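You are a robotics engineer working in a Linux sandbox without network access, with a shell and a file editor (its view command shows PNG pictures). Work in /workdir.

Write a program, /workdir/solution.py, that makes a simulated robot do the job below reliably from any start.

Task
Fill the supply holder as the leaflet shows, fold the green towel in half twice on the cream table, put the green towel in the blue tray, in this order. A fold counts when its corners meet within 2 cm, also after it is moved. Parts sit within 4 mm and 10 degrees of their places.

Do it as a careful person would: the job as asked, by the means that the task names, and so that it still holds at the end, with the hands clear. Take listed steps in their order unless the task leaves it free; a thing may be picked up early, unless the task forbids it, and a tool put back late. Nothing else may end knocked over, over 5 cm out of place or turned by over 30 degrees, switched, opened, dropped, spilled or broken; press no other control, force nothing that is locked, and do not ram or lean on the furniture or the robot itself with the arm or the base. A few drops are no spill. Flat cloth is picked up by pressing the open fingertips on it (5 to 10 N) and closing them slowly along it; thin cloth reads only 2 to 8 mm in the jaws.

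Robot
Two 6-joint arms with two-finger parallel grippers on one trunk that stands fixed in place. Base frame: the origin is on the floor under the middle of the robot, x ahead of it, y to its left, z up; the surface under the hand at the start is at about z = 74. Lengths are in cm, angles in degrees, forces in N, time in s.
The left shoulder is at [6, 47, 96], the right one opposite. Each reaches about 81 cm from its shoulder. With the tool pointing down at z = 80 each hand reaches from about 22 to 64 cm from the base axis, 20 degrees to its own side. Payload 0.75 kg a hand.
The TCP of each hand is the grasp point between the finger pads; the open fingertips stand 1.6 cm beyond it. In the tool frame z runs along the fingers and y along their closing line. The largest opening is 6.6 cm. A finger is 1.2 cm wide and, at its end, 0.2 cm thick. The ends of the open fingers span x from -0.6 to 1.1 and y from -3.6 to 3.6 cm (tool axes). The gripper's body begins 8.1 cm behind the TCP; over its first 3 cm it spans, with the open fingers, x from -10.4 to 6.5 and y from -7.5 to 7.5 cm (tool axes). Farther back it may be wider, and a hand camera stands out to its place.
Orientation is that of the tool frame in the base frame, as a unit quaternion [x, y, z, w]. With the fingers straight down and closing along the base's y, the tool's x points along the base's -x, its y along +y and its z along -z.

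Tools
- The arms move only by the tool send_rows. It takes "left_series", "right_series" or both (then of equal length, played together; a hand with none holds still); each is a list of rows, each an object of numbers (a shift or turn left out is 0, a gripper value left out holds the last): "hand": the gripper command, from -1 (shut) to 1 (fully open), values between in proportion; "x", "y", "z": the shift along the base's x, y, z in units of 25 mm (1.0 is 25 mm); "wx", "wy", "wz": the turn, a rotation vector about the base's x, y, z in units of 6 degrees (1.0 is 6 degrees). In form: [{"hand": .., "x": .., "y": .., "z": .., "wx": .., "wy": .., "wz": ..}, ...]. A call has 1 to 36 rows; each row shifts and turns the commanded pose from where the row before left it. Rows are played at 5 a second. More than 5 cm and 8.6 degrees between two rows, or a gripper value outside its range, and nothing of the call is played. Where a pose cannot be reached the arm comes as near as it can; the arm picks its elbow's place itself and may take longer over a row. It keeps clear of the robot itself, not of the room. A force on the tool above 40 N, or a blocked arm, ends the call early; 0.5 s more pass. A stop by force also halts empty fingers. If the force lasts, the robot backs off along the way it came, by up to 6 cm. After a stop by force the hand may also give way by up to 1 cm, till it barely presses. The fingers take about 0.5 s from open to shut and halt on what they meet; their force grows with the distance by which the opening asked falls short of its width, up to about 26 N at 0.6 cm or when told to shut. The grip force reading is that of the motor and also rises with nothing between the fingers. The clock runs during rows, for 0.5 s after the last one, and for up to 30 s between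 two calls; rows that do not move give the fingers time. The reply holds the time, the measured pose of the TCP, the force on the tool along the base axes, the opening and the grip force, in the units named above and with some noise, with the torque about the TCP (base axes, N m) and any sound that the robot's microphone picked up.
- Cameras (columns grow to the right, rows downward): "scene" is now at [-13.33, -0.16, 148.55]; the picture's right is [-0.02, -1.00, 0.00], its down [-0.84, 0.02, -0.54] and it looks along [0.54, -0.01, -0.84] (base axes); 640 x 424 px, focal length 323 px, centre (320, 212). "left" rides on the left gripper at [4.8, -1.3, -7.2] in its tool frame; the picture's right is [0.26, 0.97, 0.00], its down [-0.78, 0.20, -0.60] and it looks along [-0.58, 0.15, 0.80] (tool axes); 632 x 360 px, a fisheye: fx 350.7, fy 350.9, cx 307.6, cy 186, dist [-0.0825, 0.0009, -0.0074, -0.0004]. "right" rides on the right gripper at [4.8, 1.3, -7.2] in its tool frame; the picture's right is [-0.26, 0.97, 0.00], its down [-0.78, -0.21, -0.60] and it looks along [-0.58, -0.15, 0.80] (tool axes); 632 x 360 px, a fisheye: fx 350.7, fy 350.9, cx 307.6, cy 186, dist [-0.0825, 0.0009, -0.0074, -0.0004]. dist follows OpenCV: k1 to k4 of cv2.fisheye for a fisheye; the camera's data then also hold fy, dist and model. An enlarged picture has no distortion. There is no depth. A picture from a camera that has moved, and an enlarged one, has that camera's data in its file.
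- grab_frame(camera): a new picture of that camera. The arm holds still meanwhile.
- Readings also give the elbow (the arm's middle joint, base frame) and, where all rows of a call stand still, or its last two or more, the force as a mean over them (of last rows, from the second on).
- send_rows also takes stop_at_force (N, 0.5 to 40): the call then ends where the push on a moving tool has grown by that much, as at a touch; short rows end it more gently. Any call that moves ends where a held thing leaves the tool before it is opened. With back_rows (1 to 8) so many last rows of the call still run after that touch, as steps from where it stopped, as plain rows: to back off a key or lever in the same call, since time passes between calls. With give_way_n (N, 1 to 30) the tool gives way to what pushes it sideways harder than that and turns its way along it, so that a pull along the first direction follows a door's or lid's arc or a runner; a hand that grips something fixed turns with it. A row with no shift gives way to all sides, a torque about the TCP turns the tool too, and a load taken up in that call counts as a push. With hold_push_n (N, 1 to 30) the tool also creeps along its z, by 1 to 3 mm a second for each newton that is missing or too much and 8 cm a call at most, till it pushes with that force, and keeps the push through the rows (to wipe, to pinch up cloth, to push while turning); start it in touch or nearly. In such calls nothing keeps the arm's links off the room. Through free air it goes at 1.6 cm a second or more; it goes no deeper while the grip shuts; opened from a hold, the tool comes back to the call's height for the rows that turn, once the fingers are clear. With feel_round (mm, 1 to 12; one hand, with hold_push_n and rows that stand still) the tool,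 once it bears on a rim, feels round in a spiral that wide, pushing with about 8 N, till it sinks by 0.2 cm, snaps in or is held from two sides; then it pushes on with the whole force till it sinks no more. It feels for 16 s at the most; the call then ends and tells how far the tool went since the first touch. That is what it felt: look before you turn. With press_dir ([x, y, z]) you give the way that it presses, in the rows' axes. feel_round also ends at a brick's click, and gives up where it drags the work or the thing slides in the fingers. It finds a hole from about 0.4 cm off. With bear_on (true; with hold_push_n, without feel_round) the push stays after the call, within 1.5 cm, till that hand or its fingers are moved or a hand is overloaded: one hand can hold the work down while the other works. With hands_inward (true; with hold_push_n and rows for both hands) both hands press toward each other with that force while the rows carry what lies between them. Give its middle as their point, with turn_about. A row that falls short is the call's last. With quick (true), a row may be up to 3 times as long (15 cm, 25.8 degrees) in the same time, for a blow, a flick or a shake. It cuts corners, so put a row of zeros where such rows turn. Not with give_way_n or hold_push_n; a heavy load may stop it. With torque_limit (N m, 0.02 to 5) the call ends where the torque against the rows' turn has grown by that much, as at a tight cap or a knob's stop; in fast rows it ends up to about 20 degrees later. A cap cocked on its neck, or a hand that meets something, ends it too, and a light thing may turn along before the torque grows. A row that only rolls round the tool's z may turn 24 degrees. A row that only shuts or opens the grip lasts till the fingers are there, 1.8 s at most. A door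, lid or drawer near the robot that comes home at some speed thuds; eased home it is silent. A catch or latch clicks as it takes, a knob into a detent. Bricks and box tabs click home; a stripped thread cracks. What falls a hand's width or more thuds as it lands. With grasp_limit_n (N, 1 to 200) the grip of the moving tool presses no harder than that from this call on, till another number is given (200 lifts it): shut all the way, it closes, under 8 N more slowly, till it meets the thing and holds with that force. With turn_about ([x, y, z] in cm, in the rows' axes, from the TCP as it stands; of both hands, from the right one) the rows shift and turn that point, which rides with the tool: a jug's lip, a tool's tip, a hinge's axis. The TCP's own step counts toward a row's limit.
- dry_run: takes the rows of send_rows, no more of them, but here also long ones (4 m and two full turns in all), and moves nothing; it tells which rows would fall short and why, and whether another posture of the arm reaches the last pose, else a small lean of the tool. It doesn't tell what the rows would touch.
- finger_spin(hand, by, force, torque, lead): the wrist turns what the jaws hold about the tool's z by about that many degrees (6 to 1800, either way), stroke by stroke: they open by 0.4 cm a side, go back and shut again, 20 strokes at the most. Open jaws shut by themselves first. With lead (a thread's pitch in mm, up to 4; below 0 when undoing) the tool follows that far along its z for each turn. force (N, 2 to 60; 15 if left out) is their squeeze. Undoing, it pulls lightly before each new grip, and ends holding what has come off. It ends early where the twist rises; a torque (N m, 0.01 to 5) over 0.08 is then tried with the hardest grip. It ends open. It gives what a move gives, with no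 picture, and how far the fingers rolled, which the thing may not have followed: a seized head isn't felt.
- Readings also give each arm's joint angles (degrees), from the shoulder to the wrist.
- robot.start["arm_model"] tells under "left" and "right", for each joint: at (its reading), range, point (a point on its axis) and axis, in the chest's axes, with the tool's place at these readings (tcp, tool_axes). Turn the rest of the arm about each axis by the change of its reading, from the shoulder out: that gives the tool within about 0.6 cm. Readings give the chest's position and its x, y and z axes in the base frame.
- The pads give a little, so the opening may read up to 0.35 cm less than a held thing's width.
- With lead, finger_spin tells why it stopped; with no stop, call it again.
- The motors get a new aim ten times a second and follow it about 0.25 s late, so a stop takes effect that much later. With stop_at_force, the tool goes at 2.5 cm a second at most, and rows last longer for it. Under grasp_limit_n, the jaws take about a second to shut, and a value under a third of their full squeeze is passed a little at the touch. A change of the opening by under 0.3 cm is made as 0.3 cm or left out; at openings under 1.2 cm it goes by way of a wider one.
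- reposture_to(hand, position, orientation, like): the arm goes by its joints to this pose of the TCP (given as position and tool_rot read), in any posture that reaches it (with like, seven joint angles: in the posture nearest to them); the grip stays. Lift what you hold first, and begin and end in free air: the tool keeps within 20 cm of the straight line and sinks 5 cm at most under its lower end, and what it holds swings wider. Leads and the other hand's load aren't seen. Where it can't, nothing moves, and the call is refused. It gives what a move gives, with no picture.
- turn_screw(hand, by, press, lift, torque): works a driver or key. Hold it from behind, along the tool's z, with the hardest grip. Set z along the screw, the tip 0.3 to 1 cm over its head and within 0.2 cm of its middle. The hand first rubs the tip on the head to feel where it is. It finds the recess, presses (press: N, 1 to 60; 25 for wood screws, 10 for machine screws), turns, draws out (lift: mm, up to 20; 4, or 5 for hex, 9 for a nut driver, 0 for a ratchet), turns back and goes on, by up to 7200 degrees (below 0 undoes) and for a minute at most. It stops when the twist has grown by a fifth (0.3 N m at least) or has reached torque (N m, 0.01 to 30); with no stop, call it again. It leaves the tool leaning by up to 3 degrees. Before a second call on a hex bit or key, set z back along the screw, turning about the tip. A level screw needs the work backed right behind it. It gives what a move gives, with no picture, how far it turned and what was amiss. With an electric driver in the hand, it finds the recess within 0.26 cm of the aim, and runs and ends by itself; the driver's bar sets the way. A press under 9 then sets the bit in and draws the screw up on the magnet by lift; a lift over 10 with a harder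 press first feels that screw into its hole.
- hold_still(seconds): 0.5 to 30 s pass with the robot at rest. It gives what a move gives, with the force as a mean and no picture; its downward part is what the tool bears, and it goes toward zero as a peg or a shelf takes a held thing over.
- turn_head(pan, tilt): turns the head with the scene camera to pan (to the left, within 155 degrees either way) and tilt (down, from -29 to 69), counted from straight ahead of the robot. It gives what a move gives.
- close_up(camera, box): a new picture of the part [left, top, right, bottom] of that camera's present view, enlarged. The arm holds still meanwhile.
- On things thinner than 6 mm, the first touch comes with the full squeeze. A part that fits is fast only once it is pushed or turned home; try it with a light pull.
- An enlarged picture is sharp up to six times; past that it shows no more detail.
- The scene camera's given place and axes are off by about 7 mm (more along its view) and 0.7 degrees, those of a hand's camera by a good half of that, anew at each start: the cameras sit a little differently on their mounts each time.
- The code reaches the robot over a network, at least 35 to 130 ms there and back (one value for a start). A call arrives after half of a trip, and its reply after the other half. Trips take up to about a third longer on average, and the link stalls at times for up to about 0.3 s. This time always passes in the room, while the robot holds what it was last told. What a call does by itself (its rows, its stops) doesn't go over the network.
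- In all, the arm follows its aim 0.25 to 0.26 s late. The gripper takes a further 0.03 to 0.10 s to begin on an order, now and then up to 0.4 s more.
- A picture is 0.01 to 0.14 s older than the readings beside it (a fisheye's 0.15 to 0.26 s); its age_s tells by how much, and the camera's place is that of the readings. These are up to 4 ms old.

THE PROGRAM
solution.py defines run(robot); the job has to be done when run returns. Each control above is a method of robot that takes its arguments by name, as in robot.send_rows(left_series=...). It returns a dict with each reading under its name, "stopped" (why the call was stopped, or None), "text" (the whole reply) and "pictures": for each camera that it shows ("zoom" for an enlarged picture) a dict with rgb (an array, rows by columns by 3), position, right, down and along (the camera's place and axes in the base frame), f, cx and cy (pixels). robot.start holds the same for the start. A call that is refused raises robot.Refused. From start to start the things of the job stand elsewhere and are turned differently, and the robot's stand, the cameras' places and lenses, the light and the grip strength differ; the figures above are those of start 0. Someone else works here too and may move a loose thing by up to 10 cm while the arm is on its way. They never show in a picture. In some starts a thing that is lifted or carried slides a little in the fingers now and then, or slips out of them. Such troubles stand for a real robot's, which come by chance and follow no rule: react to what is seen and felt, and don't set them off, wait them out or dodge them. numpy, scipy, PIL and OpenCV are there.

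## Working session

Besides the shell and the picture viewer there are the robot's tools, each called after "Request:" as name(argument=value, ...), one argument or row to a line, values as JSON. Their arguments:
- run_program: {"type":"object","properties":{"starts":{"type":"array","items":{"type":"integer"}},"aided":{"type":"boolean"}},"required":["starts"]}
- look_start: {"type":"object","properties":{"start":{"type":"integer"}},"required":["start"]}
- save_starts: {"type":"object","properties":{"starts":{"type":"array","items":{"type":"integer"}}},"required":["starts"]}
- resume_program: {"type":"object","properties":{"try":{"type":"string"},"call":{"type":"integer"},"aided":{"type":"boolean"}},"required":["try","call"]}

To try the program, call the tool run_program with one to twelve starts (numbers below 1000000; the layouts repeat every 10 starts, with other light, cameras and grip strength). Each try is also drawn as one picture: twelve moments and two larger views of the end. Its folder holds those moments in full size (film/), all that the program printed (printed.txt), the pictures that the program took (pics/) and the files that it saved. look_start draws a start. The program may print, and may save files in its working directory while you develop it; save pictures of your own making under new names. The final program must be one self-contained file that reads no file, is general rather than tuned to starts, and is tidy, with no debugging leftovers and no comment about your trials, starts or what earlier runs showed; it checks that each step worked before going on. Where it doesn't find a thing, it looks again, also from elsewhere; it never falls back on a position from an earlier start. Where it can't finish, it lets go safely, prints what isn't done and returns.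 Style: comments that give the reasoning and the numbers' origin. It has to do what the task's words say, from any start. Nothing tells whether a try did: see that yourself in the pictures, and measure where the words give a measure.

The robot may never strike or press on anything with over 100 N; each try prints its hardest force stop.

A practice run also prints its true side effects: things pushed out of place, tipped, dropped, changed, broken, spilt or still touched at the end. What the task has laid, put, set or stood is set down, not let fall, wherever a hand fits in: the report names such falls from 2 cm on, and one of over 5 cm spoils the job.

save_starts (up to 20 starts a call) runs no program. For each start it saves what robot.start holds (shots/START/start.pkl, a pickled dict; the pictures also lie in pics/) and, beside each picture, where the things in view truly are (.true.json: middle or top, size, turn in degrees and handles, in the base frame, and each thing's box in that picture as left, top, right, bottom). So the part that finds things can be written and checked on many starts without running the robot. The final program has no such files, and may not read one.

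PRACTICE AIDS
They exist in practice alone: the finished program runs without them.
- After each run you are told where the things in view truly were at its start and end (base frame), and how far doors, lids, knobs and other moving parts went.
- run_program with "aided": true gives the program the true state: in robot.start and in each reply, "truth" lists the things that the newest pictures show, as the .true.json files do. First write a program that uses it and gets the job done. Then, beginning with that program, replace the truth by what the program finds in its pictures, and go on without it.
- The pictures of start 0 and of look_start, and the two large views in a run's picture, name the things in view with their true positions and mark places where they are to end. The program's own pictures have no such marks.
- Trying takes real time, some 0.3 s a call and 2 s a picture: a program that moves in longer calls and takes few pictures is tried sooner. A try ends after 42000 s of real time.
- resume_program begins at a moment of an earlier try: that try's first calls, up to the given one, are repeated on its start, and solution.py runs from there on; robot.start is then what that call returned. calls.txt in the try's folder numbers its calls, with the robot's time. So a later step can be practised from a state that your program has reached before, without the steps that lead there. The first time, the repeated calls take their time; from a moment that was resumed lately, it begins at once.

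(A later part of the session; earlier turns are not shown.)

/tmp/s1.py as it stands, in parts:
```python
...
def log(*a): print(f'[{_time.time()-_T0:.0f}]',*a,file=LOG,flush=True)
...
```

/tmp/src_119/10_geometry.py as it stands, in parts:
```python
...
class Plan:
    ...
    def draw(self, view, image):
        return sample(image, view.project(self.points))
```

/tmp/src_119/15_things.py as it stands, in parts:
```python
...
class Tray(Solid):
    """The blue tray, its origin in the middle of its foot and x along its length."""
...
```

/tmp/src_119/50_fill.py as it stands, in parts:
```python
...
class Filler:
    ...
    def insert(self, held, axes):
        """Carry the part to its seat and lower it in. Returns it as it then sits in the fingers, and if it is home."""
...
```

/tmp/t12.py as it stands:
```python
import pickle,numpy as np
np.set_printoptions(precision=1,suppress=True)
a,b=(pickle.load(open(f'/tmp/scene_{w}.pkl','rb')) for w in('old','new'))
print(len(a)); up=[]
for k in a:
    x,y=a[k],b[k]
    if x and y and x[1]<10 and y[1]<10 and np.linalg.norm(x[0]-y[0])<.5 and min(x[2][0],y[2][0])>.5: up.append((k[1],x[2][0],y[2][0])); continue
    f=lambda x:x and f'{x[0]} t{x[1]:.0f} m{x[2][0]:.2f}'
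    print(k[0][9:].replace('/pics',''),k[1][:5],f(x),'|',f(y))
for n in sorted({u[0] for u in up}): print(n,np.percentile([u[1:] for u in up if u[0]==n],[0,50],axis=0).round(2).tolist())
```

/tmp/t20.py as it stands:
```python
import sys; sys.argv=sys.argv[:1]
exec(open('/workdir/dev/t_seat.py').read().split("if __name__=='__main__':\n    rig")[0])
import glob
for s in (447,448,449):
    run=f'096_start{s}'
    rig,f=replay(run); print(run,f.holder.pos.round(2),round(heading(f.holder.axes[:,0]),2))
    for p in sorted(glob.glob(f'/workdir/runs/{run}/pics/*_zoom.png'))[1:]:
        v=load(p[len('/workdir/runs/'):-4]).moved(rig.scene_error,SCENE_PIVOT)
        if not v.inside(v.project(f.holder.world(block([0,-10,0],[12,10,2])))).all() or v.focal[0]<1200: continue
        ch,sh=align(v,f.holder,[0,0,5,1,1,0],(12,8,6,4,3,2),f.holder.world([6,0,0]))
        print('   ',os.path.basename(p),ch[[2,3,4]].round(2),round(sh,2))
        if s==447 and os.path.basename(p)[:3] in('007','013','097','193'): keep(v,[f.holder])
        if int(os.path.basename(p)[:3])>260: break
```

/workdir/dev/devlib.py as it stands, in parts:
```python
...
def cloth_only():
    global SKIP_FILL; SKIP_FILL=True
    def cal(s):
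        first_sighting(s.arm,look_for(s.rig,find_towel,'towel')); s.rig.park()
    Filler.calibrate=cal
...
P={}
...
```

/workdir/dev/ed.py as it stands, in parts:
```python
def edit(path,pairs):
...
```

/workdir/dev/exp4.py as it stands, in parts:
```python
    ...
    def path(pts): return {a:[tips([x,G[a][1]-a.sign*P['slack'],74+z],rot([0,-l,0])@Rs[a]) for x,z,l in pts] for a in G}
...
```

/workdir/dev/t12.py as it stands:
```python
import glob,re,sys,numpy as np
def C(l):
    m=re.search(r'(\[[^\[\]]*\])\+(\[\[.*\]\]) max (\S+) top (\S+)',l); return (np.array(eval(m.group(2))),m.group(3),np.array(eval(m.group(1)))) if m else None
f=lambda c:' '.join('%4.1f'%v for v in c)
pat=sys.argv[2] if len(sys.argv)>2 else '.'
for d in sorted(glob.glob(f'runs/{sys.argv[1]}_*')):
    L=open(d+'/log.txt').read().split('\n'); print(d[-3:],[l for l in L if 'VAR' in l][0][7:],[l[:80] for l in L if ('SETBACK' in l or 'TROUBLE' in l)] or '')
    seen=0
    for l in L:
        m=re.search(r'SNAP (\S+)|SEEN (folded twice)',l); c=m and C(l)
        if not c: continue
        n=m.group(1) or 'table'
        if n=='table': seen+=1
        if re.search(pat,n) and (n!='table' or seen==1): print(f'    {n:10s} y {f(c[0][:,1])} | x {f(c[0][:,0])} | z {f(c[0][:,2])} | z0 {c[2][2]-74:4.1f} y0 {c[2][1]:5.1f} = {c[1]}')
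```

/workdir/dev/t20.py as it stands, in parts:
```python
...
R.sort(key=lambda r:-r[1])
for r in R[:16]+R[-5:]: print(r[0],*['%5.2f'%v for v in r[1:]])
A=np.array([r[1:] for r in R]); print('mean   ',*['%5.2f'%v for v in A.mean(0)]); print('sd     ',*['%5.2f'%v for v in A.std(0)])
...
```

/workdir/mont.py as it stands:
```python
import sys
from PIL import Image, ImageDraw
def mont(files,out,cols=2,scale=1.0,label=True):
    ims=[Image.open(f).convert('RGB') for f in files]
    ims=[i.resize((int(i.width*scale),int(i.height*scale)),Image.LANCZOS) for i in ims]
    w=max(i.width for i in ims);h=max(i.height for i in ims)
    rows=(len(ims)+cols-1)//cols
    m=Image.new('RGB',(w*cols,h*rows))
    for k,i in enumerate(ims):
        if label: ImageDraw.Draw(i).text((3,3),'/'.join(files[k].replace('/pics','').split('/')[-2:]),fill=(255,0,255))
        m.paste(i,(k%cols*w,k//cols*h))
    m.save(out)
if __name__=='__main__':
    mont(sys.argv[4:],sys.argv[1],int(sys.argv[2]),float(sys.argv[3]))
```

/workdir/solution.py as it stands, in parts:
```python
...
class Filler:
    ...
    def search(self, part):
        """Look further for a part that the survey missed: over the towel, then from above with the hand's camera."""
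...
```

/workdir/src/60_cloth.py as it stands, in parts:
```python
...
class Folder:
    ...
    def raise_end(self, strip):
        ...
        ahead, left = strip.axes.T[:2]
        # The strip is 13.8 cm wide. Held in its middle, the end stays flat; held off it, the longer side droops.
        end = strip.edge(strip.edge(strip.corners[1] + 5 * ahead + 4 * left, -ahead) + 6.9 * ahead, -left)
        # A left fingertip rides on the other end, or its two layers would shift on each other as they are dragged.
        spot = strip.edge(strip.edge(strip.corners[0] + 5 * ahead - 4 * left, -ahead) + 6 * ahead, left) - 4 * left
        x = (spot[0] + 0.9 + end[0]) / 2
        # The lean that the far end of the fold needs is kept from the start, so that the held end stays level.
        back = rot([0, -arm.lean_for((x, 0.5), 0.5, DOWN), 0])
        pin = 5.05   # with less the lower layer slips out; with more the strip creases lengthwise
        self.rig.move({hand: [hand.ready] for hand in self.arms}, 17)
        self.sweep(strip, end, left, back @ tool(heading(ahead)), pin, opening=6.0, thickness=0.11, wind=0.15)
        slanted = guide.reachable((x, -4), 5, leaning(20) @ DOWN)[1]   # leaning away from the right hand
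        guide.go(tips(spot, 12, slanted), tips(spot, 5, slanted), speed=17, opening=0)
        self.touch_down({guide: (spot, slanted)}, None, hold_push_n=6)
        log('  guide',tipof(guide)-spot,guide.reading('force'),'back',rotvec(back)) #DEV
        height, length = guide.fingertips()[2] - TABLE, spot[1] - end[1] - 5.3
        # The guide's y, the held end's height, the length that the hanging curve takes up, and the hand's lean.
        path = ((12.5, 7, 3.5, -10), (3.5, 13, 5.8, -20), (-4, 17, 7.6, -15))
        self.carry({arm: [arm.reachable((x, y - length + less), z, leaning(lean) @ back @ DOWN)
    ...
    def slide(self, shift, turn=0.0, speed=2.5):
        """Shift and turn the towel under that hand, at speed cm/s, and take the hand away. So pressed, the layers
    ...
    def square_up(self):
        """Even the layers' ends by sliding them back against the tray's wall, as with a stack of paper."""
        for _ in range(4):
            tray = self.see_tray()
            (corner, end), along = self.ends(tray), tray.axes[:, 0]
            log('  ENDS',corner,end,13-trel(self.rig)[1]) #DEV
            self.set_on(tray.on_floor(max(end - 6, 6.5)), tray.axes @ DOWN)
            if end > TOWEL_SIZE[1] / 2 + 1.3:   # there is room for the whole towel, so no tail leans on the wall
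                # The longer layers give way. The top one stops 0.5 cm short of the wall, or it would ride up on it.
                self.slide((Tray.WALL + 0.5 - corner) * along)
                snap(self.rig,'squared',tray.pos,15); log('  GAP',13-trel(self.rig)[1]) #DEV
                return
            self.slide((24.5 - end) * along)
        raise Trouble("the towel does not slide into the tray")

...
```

```bash
cd /workdir; for r in 076 077 078 079 080 081 082 083 084 085 086; do f=$(ls -d runs/${r}_* | head -1); echo $r $(ls -d runs/${r}_* | wc -l) $(grep -n "self.sweep(strip" -B2 $f/solution.py | tr -s ' ' | tr '\n' ' ' | cut -c1-260); done; python3 - <<'EOF'
import glob,re,numpy as np
num=lambda s:[float(x) for x in re.findall(r'-?\d+\.?\d*',s)]
R=[]
for d in sorted(glob.glob('/workdir/runs/0[78]?_*')):
    try:
        T=open(d+'/log.txt').read().split('\n'); f=lambda k:[l for l in T if k in l][0]
        if int(d.split('/')[-1][:3])<77: continue
        lv=num(f('SW level').split('SW level')[1]); en=num(f('SW end').split('SW end')[1]); h=f('SNAP HUNG'); m=re.search(r'\+(\[\[.*\]\]) max (\S+) top (\S+) (\S+)',h); c=np.array(eval(m.group(1)))
        t=re.search(r'max (\S+) top (\S+)',f('SEEN folded twice'))
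        R.append((lv[2],d.split('/')[-1],lv[0],en[2],m.group(4),round(c[0,2]-c[1,2],1),t.group(1),t.group(2)))
    except Exception as e: pass
R.sort()
for r in R[:14]+R[-14:]: print(*r)
print(len(R))
EOF
```

```text
076 8 1454- x = end[0] 1455- arm.go(([32, -38, 98], DOWN), speed=17) 1456: self.sweep(strip, end, left, tool(heading(ahead)), P['pin2'], P['thick2'], P['wind2'])
077 8 1456- spot = strip.edge(strip.edge(strip.corners[0] + 5 NOTES.md build.sh dev keep mont.py pics runs shots solution.py src src_v1 start0 ahead - 4 NOTES.md build.sh dev keep mont.py pics runs shots solution.py src src_v1 start0 left, -ahead) + P['gx'] NOTES.md build.sh dev keep mont.py pics runs shots solution.py src src_v1 start0 ahead, left) - 4 NOTES.md build.sh dev keep mont.py pics runs shots solution.py src src_v1 start0 left 1457- self.rig.move({arm: [([32, -38, 98], DOWN)], guide: [([32, 38, 98], DOWN)]}, 17) 1458: self.sweep(strip, end, left, tool(heading(ahead
078 12 1475- spot = strip.edge(strip.edge(strip.corners[0] + 5 NOTES.md build.sh dev keep mont.py pics runs shots solution.py src src_v1 start0 ahead - 4 NOTES.md build.sh dev keep mont.py pics runs shots solution.py src src_v1 start0 left, -ahead) + P['gx'] NOTES.md build.sh dev keep mont.py pics runs shots solution.py src src_v1 start0 ahead, left) - 4 NOTES.md build.sh dev keep mont.py pics runs shots solution.py src src_v1 start0 left 1476- self.rig.move({arm: [([32, -38, 98], DOWN)], guide: [([32, 38, 98], DOWN)]}, 17) 1477: self.sweep(strip, end, left, tool(heading(ahead
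079 12 1471- spot = strip.edge(strip.edge(strip.corners[0] + 5 NOTES.md build.sh dev keep mont.py pics runs shots solution.py src src_v1 start0 ahead - 4 NOTES.md build.sh dev keep mont.py pics runs shots solution.py src src_v1 start0 left, -ahead) + P['gx'] NOTES.md build.sh dev keep mont.py pics runs shots solution.py src src_v1 start0 ahead, left) - 4 NOTES.md build.sh dev keep mont.py pics runs shots solution.py src src_v1 start0 left 1472- self.rig.move({arm: [([32, -38, 98], DOWN)], guide: [([32, 38, 98], DOWN)]}, 17) 1473: self.sweep(strip, end, left, tool(heading(ahead
080 12 1472- spot = strip.edge(strip.edge(strip.corners[0] + 5 NOTES.md build.sh dev keep mont.py pics runs shots solution.py src src_v1 start0 ahead - 4 NOTES.md build.sh dev keep mont.py pics runs shots solution.py src src_v1 start0 left, -ahead) + P['gx'] NOTES.md build.sh dev keep mont.py pics runs shots solution.py src src_v1 start0 ahead, left) - 4 NOTES.md build.sh dev keep mont.py pics runs shots solution.py src src_v1 start0 left 1473- self.rig.move({arm: [([32, -38, 98], DOWN)], guide: [([32, 38, 98], DOWN)]}, 17) 1474: self.sweep(strip, end, left, tool(heading(ahead
081 1 1472- spot = strip.edge(strip.edge(strip.corners[0] + 5 NOTES.md build.sh dev keep mont.py pics runs shots solution.py src src_v1 start0 ahead - 4 NOTES.md build.sh dev keep mont.py pics runs shots solution.py src src_v1 start0 left, -ahead) + P['gx'] NOTES.md build.sh dev keep mont.py pics runs shots solution.py src src_v1 start0 ahead, left) - 4 NOTES.md build.sh dev keep mont.py pics runs shots solution.py src src_v1 start0 left 1473- self.rig.move({arm: [([32, -38, 98], DOWN)], guide: [([32, 38, 98], DOWN)]}, 17) 1474: self.sweep(strip, end, left, tool(heading(ahead
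082 1 1472- spot = strip.edge(strip.edge(strip.corners[0] + 5 NOTES.md build.sh dev keep mont.py pics runs shots solution.py src src_v1 start0 ahead - 4 NOTES.md build.sh dev keep mont.py pics runs shots solution.py src src_v1 start0 left, -ahead) + P['gx'] NOTES.md build.sh dev keep mont.py pics runs shots solution.py src src_v1 start0 ahead, left) - 4 NOTES.md build.sh dev keep mont.py pics runs shots solution.py src src_v1 start0 left 1473- self.rig.move({arm: [([32, -38, 98], DOWN)], guide: [([32, 38, 98], DOWN)]}, 17) 1474: self.sweep(strip, end, left, tool(heading(ahead
083 1 1472- spot = strip.edge(strip.edge(strip.corners[0] + 5 NOTES.md build.sh dev keep mont.py pics runs shots solution.py src src_v1 start0 ahead - 4 NOTES.md build.sh dev keep mont.py pics runs shots solution.py src src_v1 start0 left, -ahead) + P['gx'] NOTES.md build.sh dev keep mont.py pics runs shots solution.py src src_v1 start0 ahead, left) - 4 NOTES.md build.sh dev keep mont.py pics runs shots solution.py src src_v1 start0 left 1473- self.rig.move({arm: [([32, -38, 98], DOWN)], guide: [([32, 38, 98], DOWN)]}, 17) 1474: self.sweep(strip, end, left, tool(heading(ahead
084 12 1487- spot = strip.edge(strip.edge(strip.corners[0] + 5 NOTES.md build.sh dev keep mont.py pics runs shots solution.py src src_v1 start0 ahead - 4 NOTES.md build.sh dev keep mont.py pics runs shots solution.py src src_v1 start0 left, -ahead) + 6 NOTES.md build.sh dev keep mont.py pics runs shots solution.py src src_v1 start0 ahead, left) - 4 NOTES.md build.sh dev keep mont.py pics runs shots solution.py src src_v1 start0 left 1488- self.rig.move({arm: [([32, -38, 98], DOWN)], guide: [([32, 38, 98], DOWN)]}, 17) 1489: self.sweep(strip, end, left, tool(heading(ahead)), 5.
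085 12 1477- spot = strip.edge(strip.edge(strip.corners[0] + 5 NOTES.md build.sh dev keep mont.py pics runs shots solution.py src src_v1 start0 ahead - 4 NOTES.md build.sh dev keep mont.py pics runs shots solution.py src src_v1 start0 left, -ahead) + 6 NOTES.md build.sh dev keep mont.py pics runs shots solution.py src src_v1 start0 ahead, left) - 4 NOTES.md build.sh dev keep mont.py pics runs shots solution.py src src_v1 start0 left 1478- self.rig.move({arm: [([32, -38, 98], DOWN)], guide: [([32, 38, 98], DOWN)]}, 17) 1479: self.sweep(strip, end, left, tool(heading(ahead)), 5.
086 12 1477- spot = strip.edge(strip.edge(strip.corners[0] + 5 NOTES.md build.sh dev keep mont.py pics runs shots solution.py src src_v1 start0 ahead - 4 NOTES.md build.sh dev keep mont.py pics runs shots solution.py src src_v1 start0 left, -ahead) + 6 NOTES.md build.sh dev keep mont.py pics runs shots solution.py src src_v1 start0 ahead, left) - 4 NOTES.md build.sh dev keep mont.py pics runs shots solution.py src src_v1 start0 left 1478- self.rig.move({arm: [([32, -38, 98], DOWN)], guide: [([32, 38, 98], DOWN)]}, 17) 1479: self.sweep(strip, end, left, tool(heading(ahead)), 5.
5.24 080_start330 6.05 5.46 0.25 1.7 1.4 76.6
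5.28 086_start387 6.05 5.93 0.28 2.1 1.4 76.3
5.38 084_start343 6.03 5.49 0.26 2.5 1.5 76.4
5.4 079_start325 5.97 6.06 0.26 2.9 1.4 76.3
5.41 085_start357 5.98 5.72 0.26 2.6 2.1 76.3
5.41 086_start373 6.05 5.87 0.25 2.0 1.4 76.4
5.41 086_start375 6.03 5.68 0.26 1.7 1.3 76.3
5.42 077_start307 5.99 5.64 0.28 2.5 1.6 76.3
5.42 084_start342 5.92 5.41 0.27 2.1 1.4 77.2
5.43 079_start328 6.05 5.7 0.26 3.7 1.7 76.6
5.43 080_start333 6.02 5.7 0.26 2.8 1.4 76.1
5.44 079_start308 6.0 6.1 0.25 3.7 2.7 76.6
5.44 079_start324 5.93 5.9 0.27 2.2 1.9 76.4
5.46 086_start370 5.96 5.89 0.29 2.9 1.4 76.5
5.69 079_start314 5.96 6.23 0.29 2.0 2.1 76.2
5.7 078_start304 6.01 6.3 0.26 2.3 1.4 76.5
5.7 079_start326 6.04 6.09 0.27 2.5 1.7 76.5
5.74 080_start339 6.05 6.31 0.25 3.6 1.5 77.6
5.75 080_start341 5.97 5.79 0.26 2.9 1.7 76.4
5.75 085_start358 6.05 6.15 0.26 1.7 1.4 76.3
5.75 085_start360 6.01 6.05 0.33 2.2 1.6 76.0
5.77 077_start314 6.08 6.39 0.34 3.6 1.7 76.2
5.77 086_start382 5.99 6.36 0.25 2.5 1.9 76.4
5.8 085_start364 6.0 6.36 0.27 1.0 1.3 76.3
5.8 086_start379 6.01 6.36 0.29 3.7 6.7 78.2
5.81 084_start344 6.05 6.31 0.26 1.6 1.5 76.7
5.81 086_start374 6.03 6.33 0.26 1.7 2.4 77.8
5.86 080_start338 5.98 6.18 0.26 2.5 1.3 76.4
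79
```

```bash
cd /workdir; python3 - <<'EOF'
import sys; sys.path.insert(0,'dev')
from ed import edit
edit('src/60_cloth.py',[
("""        pin = 5.05   # with less the lower layer slips out; with more the strip creases lengthwise
""","""        pin = 5.05   # with less the lower layer slips out; with more the strip creases lengthwise
        pin = P.get('pin', pin) #DEV
"""),
("The top one stops 0.5 cm short","The top one stops 0.7 cm short"),
("self.slide((Tray.WALL + 0.5 - corner) * along)","self.slide((Tray.WALL + 0.7 - corner) * along)"),
])
EOF
cat > dev/exp66.py <<'EOF'
_run=run
def record(*a,**k): pass
def run(robot):
    P.update(draw(robot,pin=[4.6,4.8]))
    log('VAR',P)
    cloth_only(); return _run(robot)
EOF
./build.sh dev/exp66.py
```

```text
(no output)
```

Request:
run_program(
  starts=[780,781,782,783,784,785,786,787,788,789,792,797],
  aided=true,
)

```text
start 780: the program ran to its end; ended at 324 s after 235 calls; force stops 0; side effects: none; picture: runs/121_start780/film.png
truly, at the start (base frame, cm): green wire spool middle [43.4, 43.1, 75.5], turned -92.0 degrees; red wire spool middle [40.3, 54.5, 75.5], turned -176.0 degrees; black wire spool middle [36.3, 27.5, 75.5], turned -26.0 degrees; glue bottle middle [49.8, 50.3, 77.9], turned -51.0 degrees; blue fuse jar middle [36.3, 34.7, 76.1], turned -118.0 degrees; yellow grease pot middle [34.6, 42.6, 75.6], turned 12.0 degrees; green towel middle [42.1, 2.2, 74.1], its own corners [[26.1, 21.8, 74.1], [29.5, -18.2, 74.1], [57.2, -16.9, 74.1], [53.8, 23.0, 74.1]], 100% lying open; cream table top [60.0, 1.5, 74.0], turned -90.0 degrees; towel tray top [45.0, -33.0, 74.4], turned -90.0 degrees; blue tray middle [45.0, -33.0, 75.7], turned -90.0 degrees
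truly, at the end (base frame, cm): green wire spool middle [43.4, 43.1, 75.5], turned -92.0 degrees; red wire spool middle [40.3, 54.5, 75.5], turned -176.0 degrees; black wire spool middle [36.3, 27.5, 75.5], turned -26.0 degrees; glue bottle middle [49.8, 50.3, 77.9], turned -51.0 degrees; blue fuse jar middle [36.3, 34.7, 76.1], turned -118.0 degrees; yellow grease pot middle [34.6, 42.6, 75.6], turned 12.0 degrees; green towel middle [41.1, -32.4, 74.8], its own corners [[31.1, -38.5, 74.5], [31.3, -38.2, 75.1], [31.7, -38.3, 75.7], [31.8, -38.3, 74.5]], 26% lying open; cream table top [60.0, 1.5, 74.0], turned -90.0 degrees; towel tray top [43.7, -32.6, 74.4], turned -90.0 degrees; blue tray middle [43.7, -32.6, 75.7], turned -90.0 degrees
All done.

start 781: the program ran to its end; ended at 327 s after 236 calls; force stops 0; side effects: none; picture: runs/121_start781/film.png
truly, at the start (base frame, cm): green wire spool middle [42.2, 47.9, 75.5], turned -106.0 degrees; red wire spool middle [43.5, 39.5, 75.5], turned 169.0 degrees; black wire spool middle [41.1, 29.8, 75.5], turned 156.0 degrees; glue bottle middle [32.7, 34.9, 77.9], turned -107.0 degrees; blue fuse jar middle [29.2, 43.0, 76.1], turned 176.0 degrees; yellow grease pot middle [32.2, 53.2, 75.6], turned 138.0 degrees; green towel middle [50.4, 0.6, 74.1], its own corners [[35.0, 20.7, 74.1], [37.2, -19.4, 74.1], [64.9, -18.9, 74.1], [62.7, 21.1, 74.1]], 100% lying open; cream table top [60.0, 1.5, 74.0], turned -90.0 degrees; towel tray top [45.0, -33.0, 74.4], turned -90.0 degrees; blue tray middle [45.0, -33.0, 75.7], turned -90.0 degrees; leaflet middle [76.0, 32.2, 87.3], turned -95.0 degrees
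truly, at the end (base frame, cm): green wire spool middle [42.2, 47.9, 75.5], turned -106.0 degrees; red wire spool middle [43.5, 39.5, 75.5], turned 169.0 degrees; black wire spool middle [41.1, 29.8, 75.5], turned 156.0 degrees; glue bottle middle [32.7, 34.9, 77.9], turned -107.0 degrees; blue fuse jar middle [29.2, 43.0, 76.1], turned 176.0 degrees; yellow grease pot middle [32.2, 53.2, 75.6], turned 138.0 degrees; green towel middle [42.4, -32.9, 74.8], its own corners [[32.4, -38.7, 74.6], [32.4, -38.4, 74.8], [33.0, -38.6, 75.7], [32.5, -38.3, 74.5]], 27% lying open; cream table top [60.0, 1.5, 74.0], turned -90.0 degrees; towel tray top [45.1, -32.5, 74.4], turned -90.0 degrees; blue tray middle [45.1, -32.5, 75.7], turned -90.0 degrees
All done.

start 782: the program ran to its end; ended at 319 s after 232 calls; force stops 0; side effects: none; picture: runs/121_start782/film.png
truly, at the start (base frame, cm): green wire spool middle [55.9, 51.4, 75.5], turned 69.0 degrees; red wire spool middle [49.5, 28.3, 75.5], turned -66.0 degrees; black wire spool middle [38.4, 42.5, 75.5], turned -151.0 degrees; glue bottle middle [38.4, 33.8, 77.9], turned 65.0 degrees; blue fuse jar middle [33.7, 53.8, 76.1], turned 80.0 degrees; yellow grease pot middle [43.2, 53.1, 75.6], turned -28.0 degrees; green towel middle [51.9, 0.5, 74.1], its own corners [[34.6, 18.9, 74.1], [40.8, -20.8, 74.1], [68.3, -17.5, 74.1], [62.1, 22.1, 74.1]], 100% lying open; cream table top [65.0, 1.5, 74.0], turned -90.0 degrees; towel tray top [50.0, -33.0, 74.4], turned -90.0 degrees; blue tray middle [50.0, -33.0, 75.7], turned -90.0 degrees
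truly, at the end (base frame, cm): green wire spool middle [55.9, 51.4, 75.5], turned 69.0 degrees; red wire spool middle [49.5, 28.3, 75.5], turned -66.0 degrees; black wire spool middle [38.4, 42.5, 75.5], turned -151.0 degrees; glue bottle middle [38.4, 33.8, 77.9], turned 65.0 degrees; blue fuse jar middle [33.7, 53.8, 76.1], turned 80.0 degrees; yellow grease pot middle [43.2, 53.1, 75.6], turned -28.0 degrees; green towel middle [47.2, -32.4, 74.8], its own corners [[37.3, -38.7, 74.6], [37.7, -38.2, 74.8], [38.2, -38.4, 75.5], [37.4, -38.1, 74.5]], 27% lying open; cream table top [65.0, 1.5, 74.0], turned -90.0 degrees; towel tray top [50.1, -32.4, 74.4], turned -91.0 degrees
All done.

start 783: the program ran to its end; ended at 311 s after 232 calls; force stops 0; side effects: none; picture: runs/121_start783/film.png
truly, at the start (base frame, cm): green wire spool middle [32.6, 54.3, 75.5], turned -175.0 degrees; red wire spool middle [37.7, 35.2, 75.5], turned -91.0 degrees; black wire spool middle [39.2, 27.8, 75.5], turned 89.0 degrees; glue bottle middle [47.2, 51.1, 77.9], turned -42.0 degrees; blue fuse jar middle [44.4, 42.1, 76.1], turned -132.0 degrees; yellow grease pot middle [30.3, 42.2, 75.6], turned -99.0 degrees; green towel middle [46.2, -1.3, 74.1], its own corners [[30.3, 18.3, 74.1], [33.5, -21.7, 74.1], [61.2, -20.5, 74.1], [58.0, 19.5, 74.1]], 100% lying open; cream table top [60.0, 1.5, 74.0], turned -90.0 degrees; towel tray top [45.0, -33.0, 74.4], turned -90.0 degrees; blue tray middle [45.0, -33.0, 75.7], turned -90.0 degrees
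truly, at the end (base frame, cm): green wire spool middle [32.6, 54.3, 75.5], turned -175.0 degrees; red wire spool middle [37.7, 35.2, 75.5], turned -91.0 degrees; black wire spool middle [39.2, 27.8, 75.5], turned 89.0 degrees; glue bottle middle [47.2, 51.1, 77.9], turned -42.0 degrees; blue fuse jar middle [44.4, 42.1, 76.1], turned -132.0 degrees; yellow grease pot middle [30.3, 42.2, 75.6], turned -99.0 degrees; green towel middle [43.0, -31.9, 74.8], its own corners [[32.7, -36.6, 74.5], [32.7, -36.8, 74.7], [33.4, -37.6, 75.7], [33.1, -36.7, 74.5]], 27% lying open; cream table top [60.0, 1.5, 74.0], turned -90.0 degrees; towel tray top [45.5, -32.4, 74.4], turned -92.0 degrees; blue tray middle [45.5, -32.4, 75.7], turned -92.0 degrees
All done.

start 784: the program ran to its end; ended at 298 s after 232 calls; force stops 0; side effects: none; picture: runs/121_start784/film.png
truly, at the start (base frame, cm): green wire spool middle [44.1, 29.9, 75.5], turned 84.0 degrees; red wire spool middle [34.8, 27.6, 75.5], turned 148.0 degrees; black wire spool middle [34.0, 43.8, 75.5], turned 72.0 degrees; glue bottle middle [42.9, 53.7, 77.9], turned -149.0 degrees; blue fuse jar middle [55.1, 51.4, 76.1], turned 86.0 degrees; yellow grease pot middle [30.4, 36.1, 75.6], turned 148.0 degrees; green towel middle [47.6, -1.1, 74.1], its own corners [[31.8, 18.6, 74.1], [34.8, -21.4, 74.1], [62.5, -20.3, 74.1], [59.5, 19.7, 74.1]], 100% lying open; cream table top [60.0, 1.5, 74.0], turned -90.0 degrees; towel tray top [45.0, -33.0, 74.4], turned -90.0 degrees; blue tray middle [45.0, -33.0, 75.7], turned -90.0 degrees
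truly, at the end (base frame, cm): green wire spool middle [44.1, 29.9, 75.5], turned 84.0 degrees; red wire spool middle [34.8, 27.6, 75.5], turned 148.0 degrees; black wire spool middle [34.0, 43.8, 75.5], turned 72.0 degrees; glue bottle middle [42.9, 53.7, 77.9], turned -149.0 degrees; blue fuse jar middle [55.1, 51.4, 76.1], turned 86.0 degrees; yellow grease pot middle [30.4, 36.1, 75.6], turned 148.0 degrees; green towel middle [42.7, -32.6, 74.8], its own corners [[32.6, -38.2, 74.6], [32.6, -38.1, 74.9], [33.5, -38.8, 75.4], [33.0, -37.9, 74.5]], 27% lying open; cream table top [60.0, 1.5, 74.0], turned -90.0 degrees; towel tray top [45.3, -32.5, 74.4], turned -91.0 degrees; blue tray middle [45.3, -32.5, 75.7], turned -91.0 degrees
All done.

start 785: the program ran to its end; ended at 309 s after 235 calls; force stops 0; side effects: none; picture: runs/121_start785/film.png
truly, at the start (base frame, cm): green wire spool middle [48.8, 53.8, 75.5], turned -96.0 degrees; red wire spool middle [43.6, 30.4, 75.5], turned 112.0 degrees; black wire spool middle [36.6, 29.2, 75.5], turned -179.0 degrees; glue bottle middle [39.0, 47.2, 77.9], turned -130.0 degrees; blue fuse jar middle [27.7, 30.0, 76.1], turned -71.0 degrees; yellow grease pot middle [38.2, 39.0, 75.6], turned 31.0 degrees; green towel middle [50.7, 0.0, 74.1], its own corners [[35.8, 20.4, 74.1], [37.0, -19.7, 74.1], [64.7, -19.9, 74.1], [63.5, 20.2, 74.1]], 100% lying open; cream table top [60.0, 1.5, 74.0], turned -90.0 degrees; towel tray top [45.0, -33.0, 74.4], turned -90.0 degrees; blue tray middle [45.0, -33.0, 75.7], turned -90.0 degrees
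truly, at the end (base frame, cm): green wire spool middle [48.8, 53.8, 75.5], turned -96.0 degrees; red wire spool middle [43.6, 30.4, 75.5], turned 112.0 degrees; black wire spool middle [36.6, 29.2, 75.5], turned -179.0 degrees; glue bottle middle [39.0, 47.2, 77.9], turned -130.0 degrees; blue fuse jar middle [27.7, 30.0, 76.1], turned -71.0 degrees; yellow grease pot middle [38.2, 39.0, 75.6], turned 31.0 degrees; green towel middle [42.6, -32.8, 74.8], its own corners [[32.5, -38.8, 74.6], [32.5, -38.2, 74.8], [33.2, -38.7, 75.7], [33.1, -38.4, 74.5]], 27% lying open; cream table top [60.0, 1.5, 74.0], turned -90.0 degrees; towel tray top [45.3, -32.6, 74.4], turned -92.0 degrees; blue tray middle [45.3, -32.6, 75.7], turned -92.0 degrees
All done.

start 786: the program ran to its end; ended at 314 s after 235 calls; force stops 0; side effects: none; picture: runs/121_start786/film.png
truly, at the start (base frame, cm): green wire spool middle [37.6, 50.0, 75.5], turned 9.0 degrees; red wire spool middle [33.7, 41.1, 75.5], turned 110.0 degrees; black wire spool middle [39.0, 30.3, 75.5], turned -22.0 degrees; glue bottle middle [30.3, 33.9, 77.9], turned 122.0 degrees; blue fuse jar middle [26.6, 51.7, 76.1], turned -160.0 degrees; yellow grease pot middle [26.2, 41.6, 75.6], turned 119.0 degrees; green towel middle [43.9, 1.6, 74.1], its own corners [[30.1, 22.7, 74.1], [29.3, -17.4, 74.1], [57.0, -19.0, 74.1], [57.8, 21.1, 74.1]], 100% lying open; cream table top [55.0, 1.5, 74.0], turned -90.0 degrees; towel tray top [40.0, -33.0, 74.4], turned -90.0 degrees; leaflet middle [71.9, 22.1, 87.3], turned -93.0 degrees; blue tray middle [40.0, -33.0, 75.7], turned -90.0 degrees
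truly, at the end (base frame, cm): green wire spool middle [37.6, 50.0, 75.5], turned 9.0 degrees; red wire spool middle [33.7, 41.1, 75.5], turned 110.0 degrees; black wire spool middle [39.0, 30.3, 75.5], turned -22.0 degrees; glue bottle middle [30.3, 33.9, 77.9], turned 122.0 degrees; blue fuse jar middle [26.6, 51.7, 76.1], turned -160.0 degrees; yellow grease pot middle [26.2, 41.6, 75.6], turned 119.0 degrees; green towel middle [37.3, -32.5, 74.8], its own corners [[27.5, -39.0, 74.6], [27.6, -38.1, 75.0], [28.1, -38.2, 75.5], [27.5, -38.4, 74.5]], 27% lying open; cream table top [55.0, 1.5, 74.0], turned -90.0 degrees; towel tray top [40.2, -32.6, 74.4], turned -91.0 degrees; blue tray middle [40.2, -32.6, 75.7], turned -91.0 degrees
All done.

start 787: the program ran to its end; ended at 308 s after 232 calls; force stops 0; side effects: none; picture: runs/121_start787/film.png
truly, at the start (base frame, cm): green wire spool middle [46.6, 47.5, 75.5], turned 171.0 degrees; red wire spool middle [42.5, 29.1, 75.5], turned -100.0 degrees; black wire spool middle [51.5, 30.7, 75.5], turned -166.0 degrees; glue bottle middle [49.1, 37.0, 77.9], turned -175.0 degrees; blue fuse jar middle [42.7, 37.4, 76.1], turned 32.0 degrees; yellow grease pot middle [62.8, 51.9, 75.6], turned 32.0 degrees; green towel middle [52.9, -1.1, 74.1], its own corners [[37.2, 18.7, 74.1], [40.0, -21.3, 74.1], [67.7, -20.4, 74.1], [64.9, 19.6, 74.1]], 100% lying open; cream table top [70.0, 1.5, 74.0], turned -90.0 degrees; towel tray top [55.0, -33.0, 74.4], turned -90.0 degrees; blue tray middle [55.0, -33.0, 75.7], turned -90.0 degrees
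truly, at the end (base frame, cm): green wire spool middle [46.6, 47.5, 75.5], turned 171.0 degrees; red wire spool middle [42.5, 29.1, 75.5], turned -100.0 degrees; black wire spool middle [51.5, 30.7, 75.5], turned -166.0 degrees; glue bottle middle [49.1, 37.0, 77.9], turned -175.0 degrees; blue fuse jar middle [42.7, 37.4, 76.1], turned 32.0 degrees; yellow grease pot middle [62.8, 51.9, 75.6], turned 32.0 degrees; green towel middle [53.0, -32.9, 74.8], its own corners [[42.5, -38.6, 74.6], [42.8, -38.0, 74.9], [43.1, -38.1, 75.8], [43.3, -38.5, 74.5]], 26% lying open; cream table top [70.0, 1.5, 74.0], turned -90.0 degrees; towel tray top [55.2, -32.4, 74.4], turned -90.0 degrees
All done.

start 788: the program ran to its end; ended at 307 s after 235 calls; force stops 0; side effects: none; picture: runs/121_start788/film.png
truly, at the start (base frame, cm): green wire spool middle [39.6, 51.2, 75.5], turned 84.0 degrees; red wire spool middle [38.2, 42.1, 75.5], turned 133.0 degrees; black wire spool middle [41.4, 32.9, 75.5], turned 86.0 degrees; glue bottle middle [31.3, 30.3, 77.9], turned 83.0 degrees; blue fuse jar middle [29.2, 47.0, 76.1], turned -40.0 degrees; yellow grease pot middle [50.5, 53.5, 75.6], turned 106.0 degrees; green towel middle [48.8, 1.0, 74.1], its own corners [[30.9, 18.9, 74.1], [38.4, -20.6, 74.1], [65.8, -16.5, 74.1], [58.3, 22.9, 74.1]], 100% lying open; cream table top [60.0, 1.5, 74.0], turned -90.0 degrees; towel tray top [45.0, -33.0, 74.4], turned -90.0 degrees; blue tray middle [45.0, -33.0, 75.7], turned -90.0 degrees; leaflet middle [74.4, 31.2, 87.3], turned -90.0 degrees
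truly, at the end (base frame, cm): green wire spool middle [39.6, 51.2, 75.5], turned 84.0 degrees; red wire spool middle [38.2, 42.1, 75.5], turned 133.0 degrees; black wire spool middle [41.4, 32.9, 75.5], turned 86.0 degrees; glue bottle middle [31.3, 30.3, 77.9], turned 83.0 degrees; blue fuse jar middle [29.2, 47.0, 76.1], turned -40.0 degrees; yellow grease pot middle [50.5, 53.5, 75.6], turned 106.0 degrees; green towel middle [42.3, -32.6, 74.8], its own corners [[32.4, -38.4, 74.6], [32.4, -38.4, 74.8], [33.1, -39.1, 75.3], [32.7, -38.2, 74.5]], 26% lying open; cream table top [60.0, 1.5, 74.0], turned -90.0 degrees; towel tray top [45.2, -32.5, 74.4], turned -91.0 degrees; blue tray middle [45.2, -32.5, 75.7], turned -91.0 degrees
All done.

start 789: the program ran to its end; ended at 334 s after 238 calls; force stops 0; side effects: none; picture: runs/121_start789/film.png
truly, at the start (base frame, cm): green wire spool middle [34.6, 45.2, 75.5], turned -155.0 degrees; red wire spool middle [45.6, 41.2, 75.5], turned 103.0 degrees; black wire spool middle [43.0, 30.3, 75.5], turned 171.0 degrees; glue bottle middle [30.0, 38.4, 77.9], turned 22.0 degrees; blue fuse jar middle [39.7, 55.8, 76.1], turned 141.0 degrees; yellow grease pot middle [34.4, 28.7, 75.6], turned -28.0 degrees; green towel middle [44.9, -0.4, 74.1], its own corners [[27.9, 18.3, 74.1], [33.4, -21.4, 74.1], [60.9, -18.7, 74.1], [55.5, 21.0, 74.1]], 100% lying open; cream table top [60.0, 1.5, 74.0], turned -90.0 degrees; towel tray top [45.0, -33.0, 74.4], turned -90.0 degrees; blue tray middle [45.0, -33.0, 75.7], turned -90.0 degrees; leaflet middle [80.1, 25.4, 87.3], turned -93.0 degrees
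truly, at the end (base frame, cm): green wire spool middle [34.6, 45.2, 75.5], turned -155.0 degrees; red wire spool middle [45.6, 41.2, 75.5], turned 103.0 degrees; black wire spool middle [43.0, 30.3, 75.5], turned 171.0 degrees; glue bottle middle [30.0, 38.4, 77.9], turned 22.0 degrees; blue fuse jar middle [39.7, 55.8, 76.1], turned 141.0 degrees; yellow grease pot middle [34.4, 28.7, 75.6], turned -28.0 degrees; green towel middle [42.3, -31.7, 74.7], its own corners [[32.3, -37.4, 74.6], [32.3, -36.9, 74.8], [33.0, -37.5, 75.7], [32.4, -37.1, 74.5]], 27% lying open; cream table top [60.0, 1.5, 74.0], turned -90.0 degrees; towel tray top [45.1, -32.2, 74.4], turned -91.0 degrees; blue tray middle [45.1, -32.2, 75.7], turned -91.0 degrees
All done.

start 792: the program ran to its end; ended at 309 s after 239 calls; force stops 0; side effects: none; picture: runs/121_start792/film.png
truly, at the start (base frame, cm): green wire spool middle [55.9, 51.4, 75.5], turned 69.0 degrees; red wire spool middle [49.5, 28.3, 75.5], turned -66.0 degrees; black wire spool middle [38.4, 42.5, 75.5], turned -151.0 degrees; glue bottle middle [38.4, 33.8, 77.9], turned 65.0 degrees; blue fuse jar middle [33.7, 53.8, 76.1], turned 80.0 degrees; yellow grease pot middle [43.2, 53.1, 75.6], turned -28.0 degrees; green towel middle [51.9, 0.5, 74.1], its own corners [[34.6, 18.9, 74.1], [40.8, -20.8, 74.1], [68.3, -17.5, 74.1], [62.1, 22.1, 74.1]], 100% lying open; cream table top [65.0, 1.5, 74.0], turned -90.0 degrees; towel tray top [50.0, -33.0, 74.4], turned -90.0 degrees; blue tray middle [50.0, -33.0, 75.7], turned -90.0 degrees
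truly, at the end (base frame, cm): green wire spool middle [55.9, 51.4, 75.5], turned 69.0 degrees; red wire spool middle [49.5, 28.3, 75.5], turned -66.0 degrees; black wire spool middle [38.4, 42.5, 75.5], turned -151.0 degrees; glue bottle middle [38.4, 33.8, 77.9], turned 65.0 degrees; blue fuse jar middle [33.7, 53.8, 76.1], turned 80.0 degrees; yellow grease pot middle [43.2, 53.1, 75.6], turned -28.0 degrees; green towel middle [46.6, -32.5, 74.8], its own corners [[36.7, -38.1, 74.6], [36.7, -38.0, 75.0], [37.2, -38.3, 75.6], [36.9, -37.7, 74.5]], 26% lying open; cream table top [65.0, 1.5, 74.0], turned -90.0 degrees; towel tray top [49.5, -32.6, 74.4], turned -92.0 degrees; blue tray middle [49.5, -32.6, 75.7], turned -92.0 degrees
All done.

start 797: the program ran to its end; ended at 331 s after 236 calls; force stops 0; side effects: none; picture: runs/121_start797/film.png
truly, at the start (base frame, cm): green wire spool middle [46.6, 47.5, 75.5], turned 171.0 degrees; red wire spool middle [42.5, 29.1, 75.5], turned -100.0 degrees; black wire spool middle [51.5, 30.7, 75.5], turned -166.0 degrees; glue bottle middle [49.1, 37.0, 77.9], turned -175.0 degrees; blue fuse jar middle [42.7, 37.4, 76.1], turned 32.0 degrees; yellow grease pot middle [62.8, 51.9, 75.6], turned 32.0 degrees; green towel middle [52.9, -1.1, 74.1], its own corners [[37.2, 18.7, 74.1], [40.0, -21.3, 74.1], [67.7, -20.4, 74.1], [64.9, 19.6, 74.1]], 100% lying open; cream table top [70.0, 1.5, 74.0], turned -90.0 degrees; towel tray top [55.0, -33.0, 74.4], turned -90.0 degrees; blue tray middle [55.0, -33.0, 75.7], turned -90.0 degrees
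truly, at the end (base frame, cm): green wire spool middle [46.6, 47.5, 75.5], turned 171.0 degrees; red wire spool middle [42.5, 29.1, 75.5], turned -100.0 degrees; black wire spool middle [51.5, 30.7, 75.5], turned -166.0 degrees; glue bottle middle [49.1, 37.0, 77.9], turned -175.0 degrees; blue fuse jar middle [42.7, 37.4, 76.1], turned 32.0 degrees; yellow grease pot middle [62.8, 51.9, 75.6], turned 32.0 degrees; green towel middle [52.6, -32.7, 74.9], its own corners [[42.8, -38.9, 74.6], [43.8, -38.2, 75.3], [43.6, -38.1, 75.6], [42.8, -38.5, 74.5]], 26% lying open; cream table top [70.0, 1.5, 74.0], turned -90.0 degrees; towel tray top [55.4, -32.3, 74.4], turned -91.0 degrees
All done.
```

```bash
cd /workdir; sed -i 's/for r in R\[:16\]+R\[-5:\]/for r in (R if len(R)<26 else R[:16]+R[-5:])/; s/^R=\[\]/R=[]; np.seterr(all="ignore")/' dev/t20.py; python3 dev/t20.py 121 2>/dev/null; python3 dev/t12.py 121 'table|END' | cut -c1-130; F=""; for d in runs/121_*; do F="$F $d/k00$(grep -o 'SNAP HUNG [0-9]' $d/log.txt | head -1 | cut -d' ' -f3).jpg"; done; python3 mont.py /tmp/m.png 4 0.62 $F
```

```text
12
         top2  max2   C1x   dzH   dxH z1tip x1tip   in0   in1    y0    y1    x0    x1  dy12  dx12     w stops  top1     x   C3y
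121_784  2.60  1.40  0.00  2.10 -1.80  1.04 -3.90  5.08  5.01  2.30  5.06  6.39  7.04  1.10 -0.20  0.27  0.00  1.50 33.30 -1.20
121_787  2.50  1.40  0.30  2.50 -1.80  1.67 -4.59  5.01  5.32  1.41  4.38  5.75  6.35  1.40 -0.30  0.28  0.00  1.40 38.70 -1.30
121_782  2.40  1.30  0.10  1.90 -1.60  0.87 -4.65  5.14  5.17  1.10  4.03  7.49  8.19  1.30 -0.30  0.25  0.00  1.40 33.30 -1.30
121_797  2.40  1.60  0.20  2.20 -1.50  1.21 -6.31  4.79  4.80  2.01  4.86  8.20  9.04  1.30 -0.40  0.29  0.00  1.40 38.50 -1.20
121_783  2.30  1.90 -0.10  3.80 -2.70  2.21 -4.96  4.79  4.94  2.38  5.43  6.17  6.60  1.30 -0.10  0.25  0.00  1.40 33.50 -1.30
121_780  2.20  1.40 -0.10  3.20 -3.00  1.76 -4.16  5.33  5.80  1.89  5.09  5.15  6.03  1.30 -0.30  0.29  0.00  1.50 34.80 -1.40
121_786  2.20  1.20  0.50  2.10 -1.70  0.76 -5.46  4.95  5.14  2.25  5.33  7.86  8.55  1.10 -0.20  0.24  0.00  1.50 32.60 -1.20
121_781  2.10  1.50  0.20  2.10 -1.80  1.52 -6.16  4.88  5.31  2.50  5.76  7.64  8.17  1.20 -0.50  0.31  0.00  1.30 32.00 -1.40
121_785  2.10  1.60  0.70  1.90 -1.50  1.11 -3.41  5.05  5.33  2.43  5.62  5.37  6.42  1.10 -0.20  0.26  0.00  1.40 34.70 -1.30
121_789  2.10  1.60  0.60  1.90 -1.30  1.09 -6.55  4.77  5.34  1.47  4.87  8.72  9.47  1.20 -0.30  0.26  0.00  1.50 31.30 -1.30
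121_792  2.10  1.60 -0.20  1.40 -1.40  0.89 -3.97  4.92  5.33  2.44  5.67  6.38  7.01  1.20 -0.10  0.27  0.00  1.30 33.40 -1.50
121_788  2.00  1.50  0.20  1.60 -1.50  1.00 -5.87  4.88  5.41  1.83  5.09  7.77  8.29  1.40 -0.20  0.25  0.00  1.50 31.70 -1.40
mean     2.25  1.50  0.20  2.22 -1.80  1.26 -5.00  4.97  5.24  2.00  5.10  6.91  7.60  1.24 -0.26  0.27  0.00  1.43 33.98 -1.32
sd       0.18  0.17  0.27  0.64  0.50  0.42  1.01  0.16  0.25  0.45  0.50  1.13  1.11  0.10  0.11  0.02  0.00  0.07  2.30  0.09
corr     1.00 -0.21 -0.25  0.29 -0.16  0.15  0.26  0.24 -0.51 -0.26 -0.57 -0.19 -0.21  0.07 -0.06  0.09   nan  0.10  0.56  0.62
corrC1x -0.25 -0.18  1.00 -0.32  0.51 -0.33 -0.26 -0.22  0.00 -0.14 -0.03  0.30  0.38 -0.32 -0.22 -0.23   nan  0.25 -0.04  0.41
780  {'pin': 4.8} 
    table      y -0.7 -0.9 -1.4 | x -0.1 -0.1  0.0 | z  0.3  1.0 -0.1 | z0  0.2 y0   0.9 = 1.4
    END        y  0.3  0.2  0.2 | x  0.2  0.6  0.7 | z  0.6  1.2  0.0 | z0  0.5 y0 -38.5 = 1.4
781  {'pin': 4.8} 
    table      y -0.2 -0.6 -1.5 | x  0.2  0.4  0.2 | z  0.2  1.1 -0.1 | z0  0.2 y0   0.1 = 1.5
    END        y  0.3  0.1  0.4 | x  0.0  0.6  0.1 | z  0.2  1.1 -0.1 | z0  0.6 y0 -38.7 = 1.3
782  {'pin': 4.8} 
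    table      y -0.3 -0.7 -1.3 | x  0.1  0.0  0.3 | z  0.2  0.7 -0.1 | z0  0.2 y0   1.4 = 1.3
    END        y  0.5  0.3  0.6 | x  0.4  0.9  0.1 | z  0.2  0.9 -0.1 | z0  0.6 y0 -38.7 = 1.3
783  {'pin': 4.6} 
    table      y  0.5 -0.5 -1.4 | x -0.1 -0.3  0.1 | z  0.1  0.9 -0.1 | z0  0.2 y0   0.5 = 1.9
    END        y -0.2 -1.0 -0.1 | x  0.0  0.7  0.4 | z  0.2  1.2  0.0 | z0  0.5 y0 -36.6 = 1.7
784  {'pin': 4.8} 
    table      y -0.3 -0.9 -1.3 | x  0.0 -0.3  0.6 | z  0.2  0.7 -0.2 | z0  0.3 y0  -0.1 = 1.4
    END        y  0.1 -0.6  0.3 | x  0.0  0.9  0.4 | z  0.3  0.8 -0.1 | z0  0.6 y0 -38.2 = 1.4
785  {'pin': 4.6} 
    table      y  0.1 -0.2 -1.4 | x  0.7  0.6  0.3 | z  0.2  0.9 -0.1 | z0  0.2 y0   0.3 = 1.6
    END        y  0.6  0.1  0.4 | x  0.0  0.7  0.6 | z  0.2  1.1 -0.1 | z0  0.6 y0 -38.8 = 1.3
786  {'pin': 4.8} 
    table      y -0.1 -0.6 -1.2 | x  0.5  0.2  0.3 | z  0.2  0.8 -0.1 | z0  0.2 y0   0.2 = 1.2
    END        y  0.9  0.8  0.6 | x  0.1  0.6  0.0 | z  0.4  0.9 -0.1 | z0  0.6 y0 -39.0 = 1.3
787  {'pin': 4.8} 
    table      y -0.3 -0.6 -1.3 | x  0.3  0.4  0.1 | z  0.2  1.1 -0.1 | z0  0.2 y0   2.0 = 1.4
    END        y  0.6  0.5  0.1 | x  0.3  0.6  0.8 | z  0.3  1.2 -0.1 | z0  0.6 y0 -38.6 = 1.4
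788  {'pin': 4.8} 
    table      y  0.0 -0.4 -1.5 | x  0.2 -0.1  0.1 | z  0.2  0.8 -0.1 | z0  0.2 y0   0.4 = 1.5
    END        y  0.0 -0.7  0.2 | x  0.0  0.7  0.3 | z  0.2  0.7 -0.1 | z0  0.6 y0 -38.4 = 1.3
789  {'pin': 4.6} 
    table      y  0.1 -0.4 -1.4 | x  0.6  0.4  0.1 | z  0.2  1.1 -0.1 | z0  0.2 y0   1.1 = 1.6
    END        y  0.5 -0.1  0.3 | x  0.0  0.7  0.1 | z  0.2  1.1 -0.1 | z0  0.6 y0 -37.4 = 1.4
792  {'pin': 4.8} 
    table      y -1.1 -1.4 -1.5 | x -0.2 -0.2  0.5 | z  0.3  0.8 -0.1 | z0  0.2 y0   0.8 = 1.6
    END        y  0.1 -0.2  0.4 | x  0.0  0.5  0.2 | z  0.4  1.0 -0.1 | z0  0.6 y0 -38.1 = 1.3
797  {'pin': 4.6} 
    table      y -0.7 -0.9 -1.3 | x  0.2  0.4  0.3 | z  0.2  1.2 -0.1 | z0  0.2 y0   1.2 = 1.6
    END        y  0.7  0.8  0.4 | x  1.0  0.8  0.0 | z  0.7  1.0 -0.1 | z0  0.6 y0 -38.9 = 1.5
```

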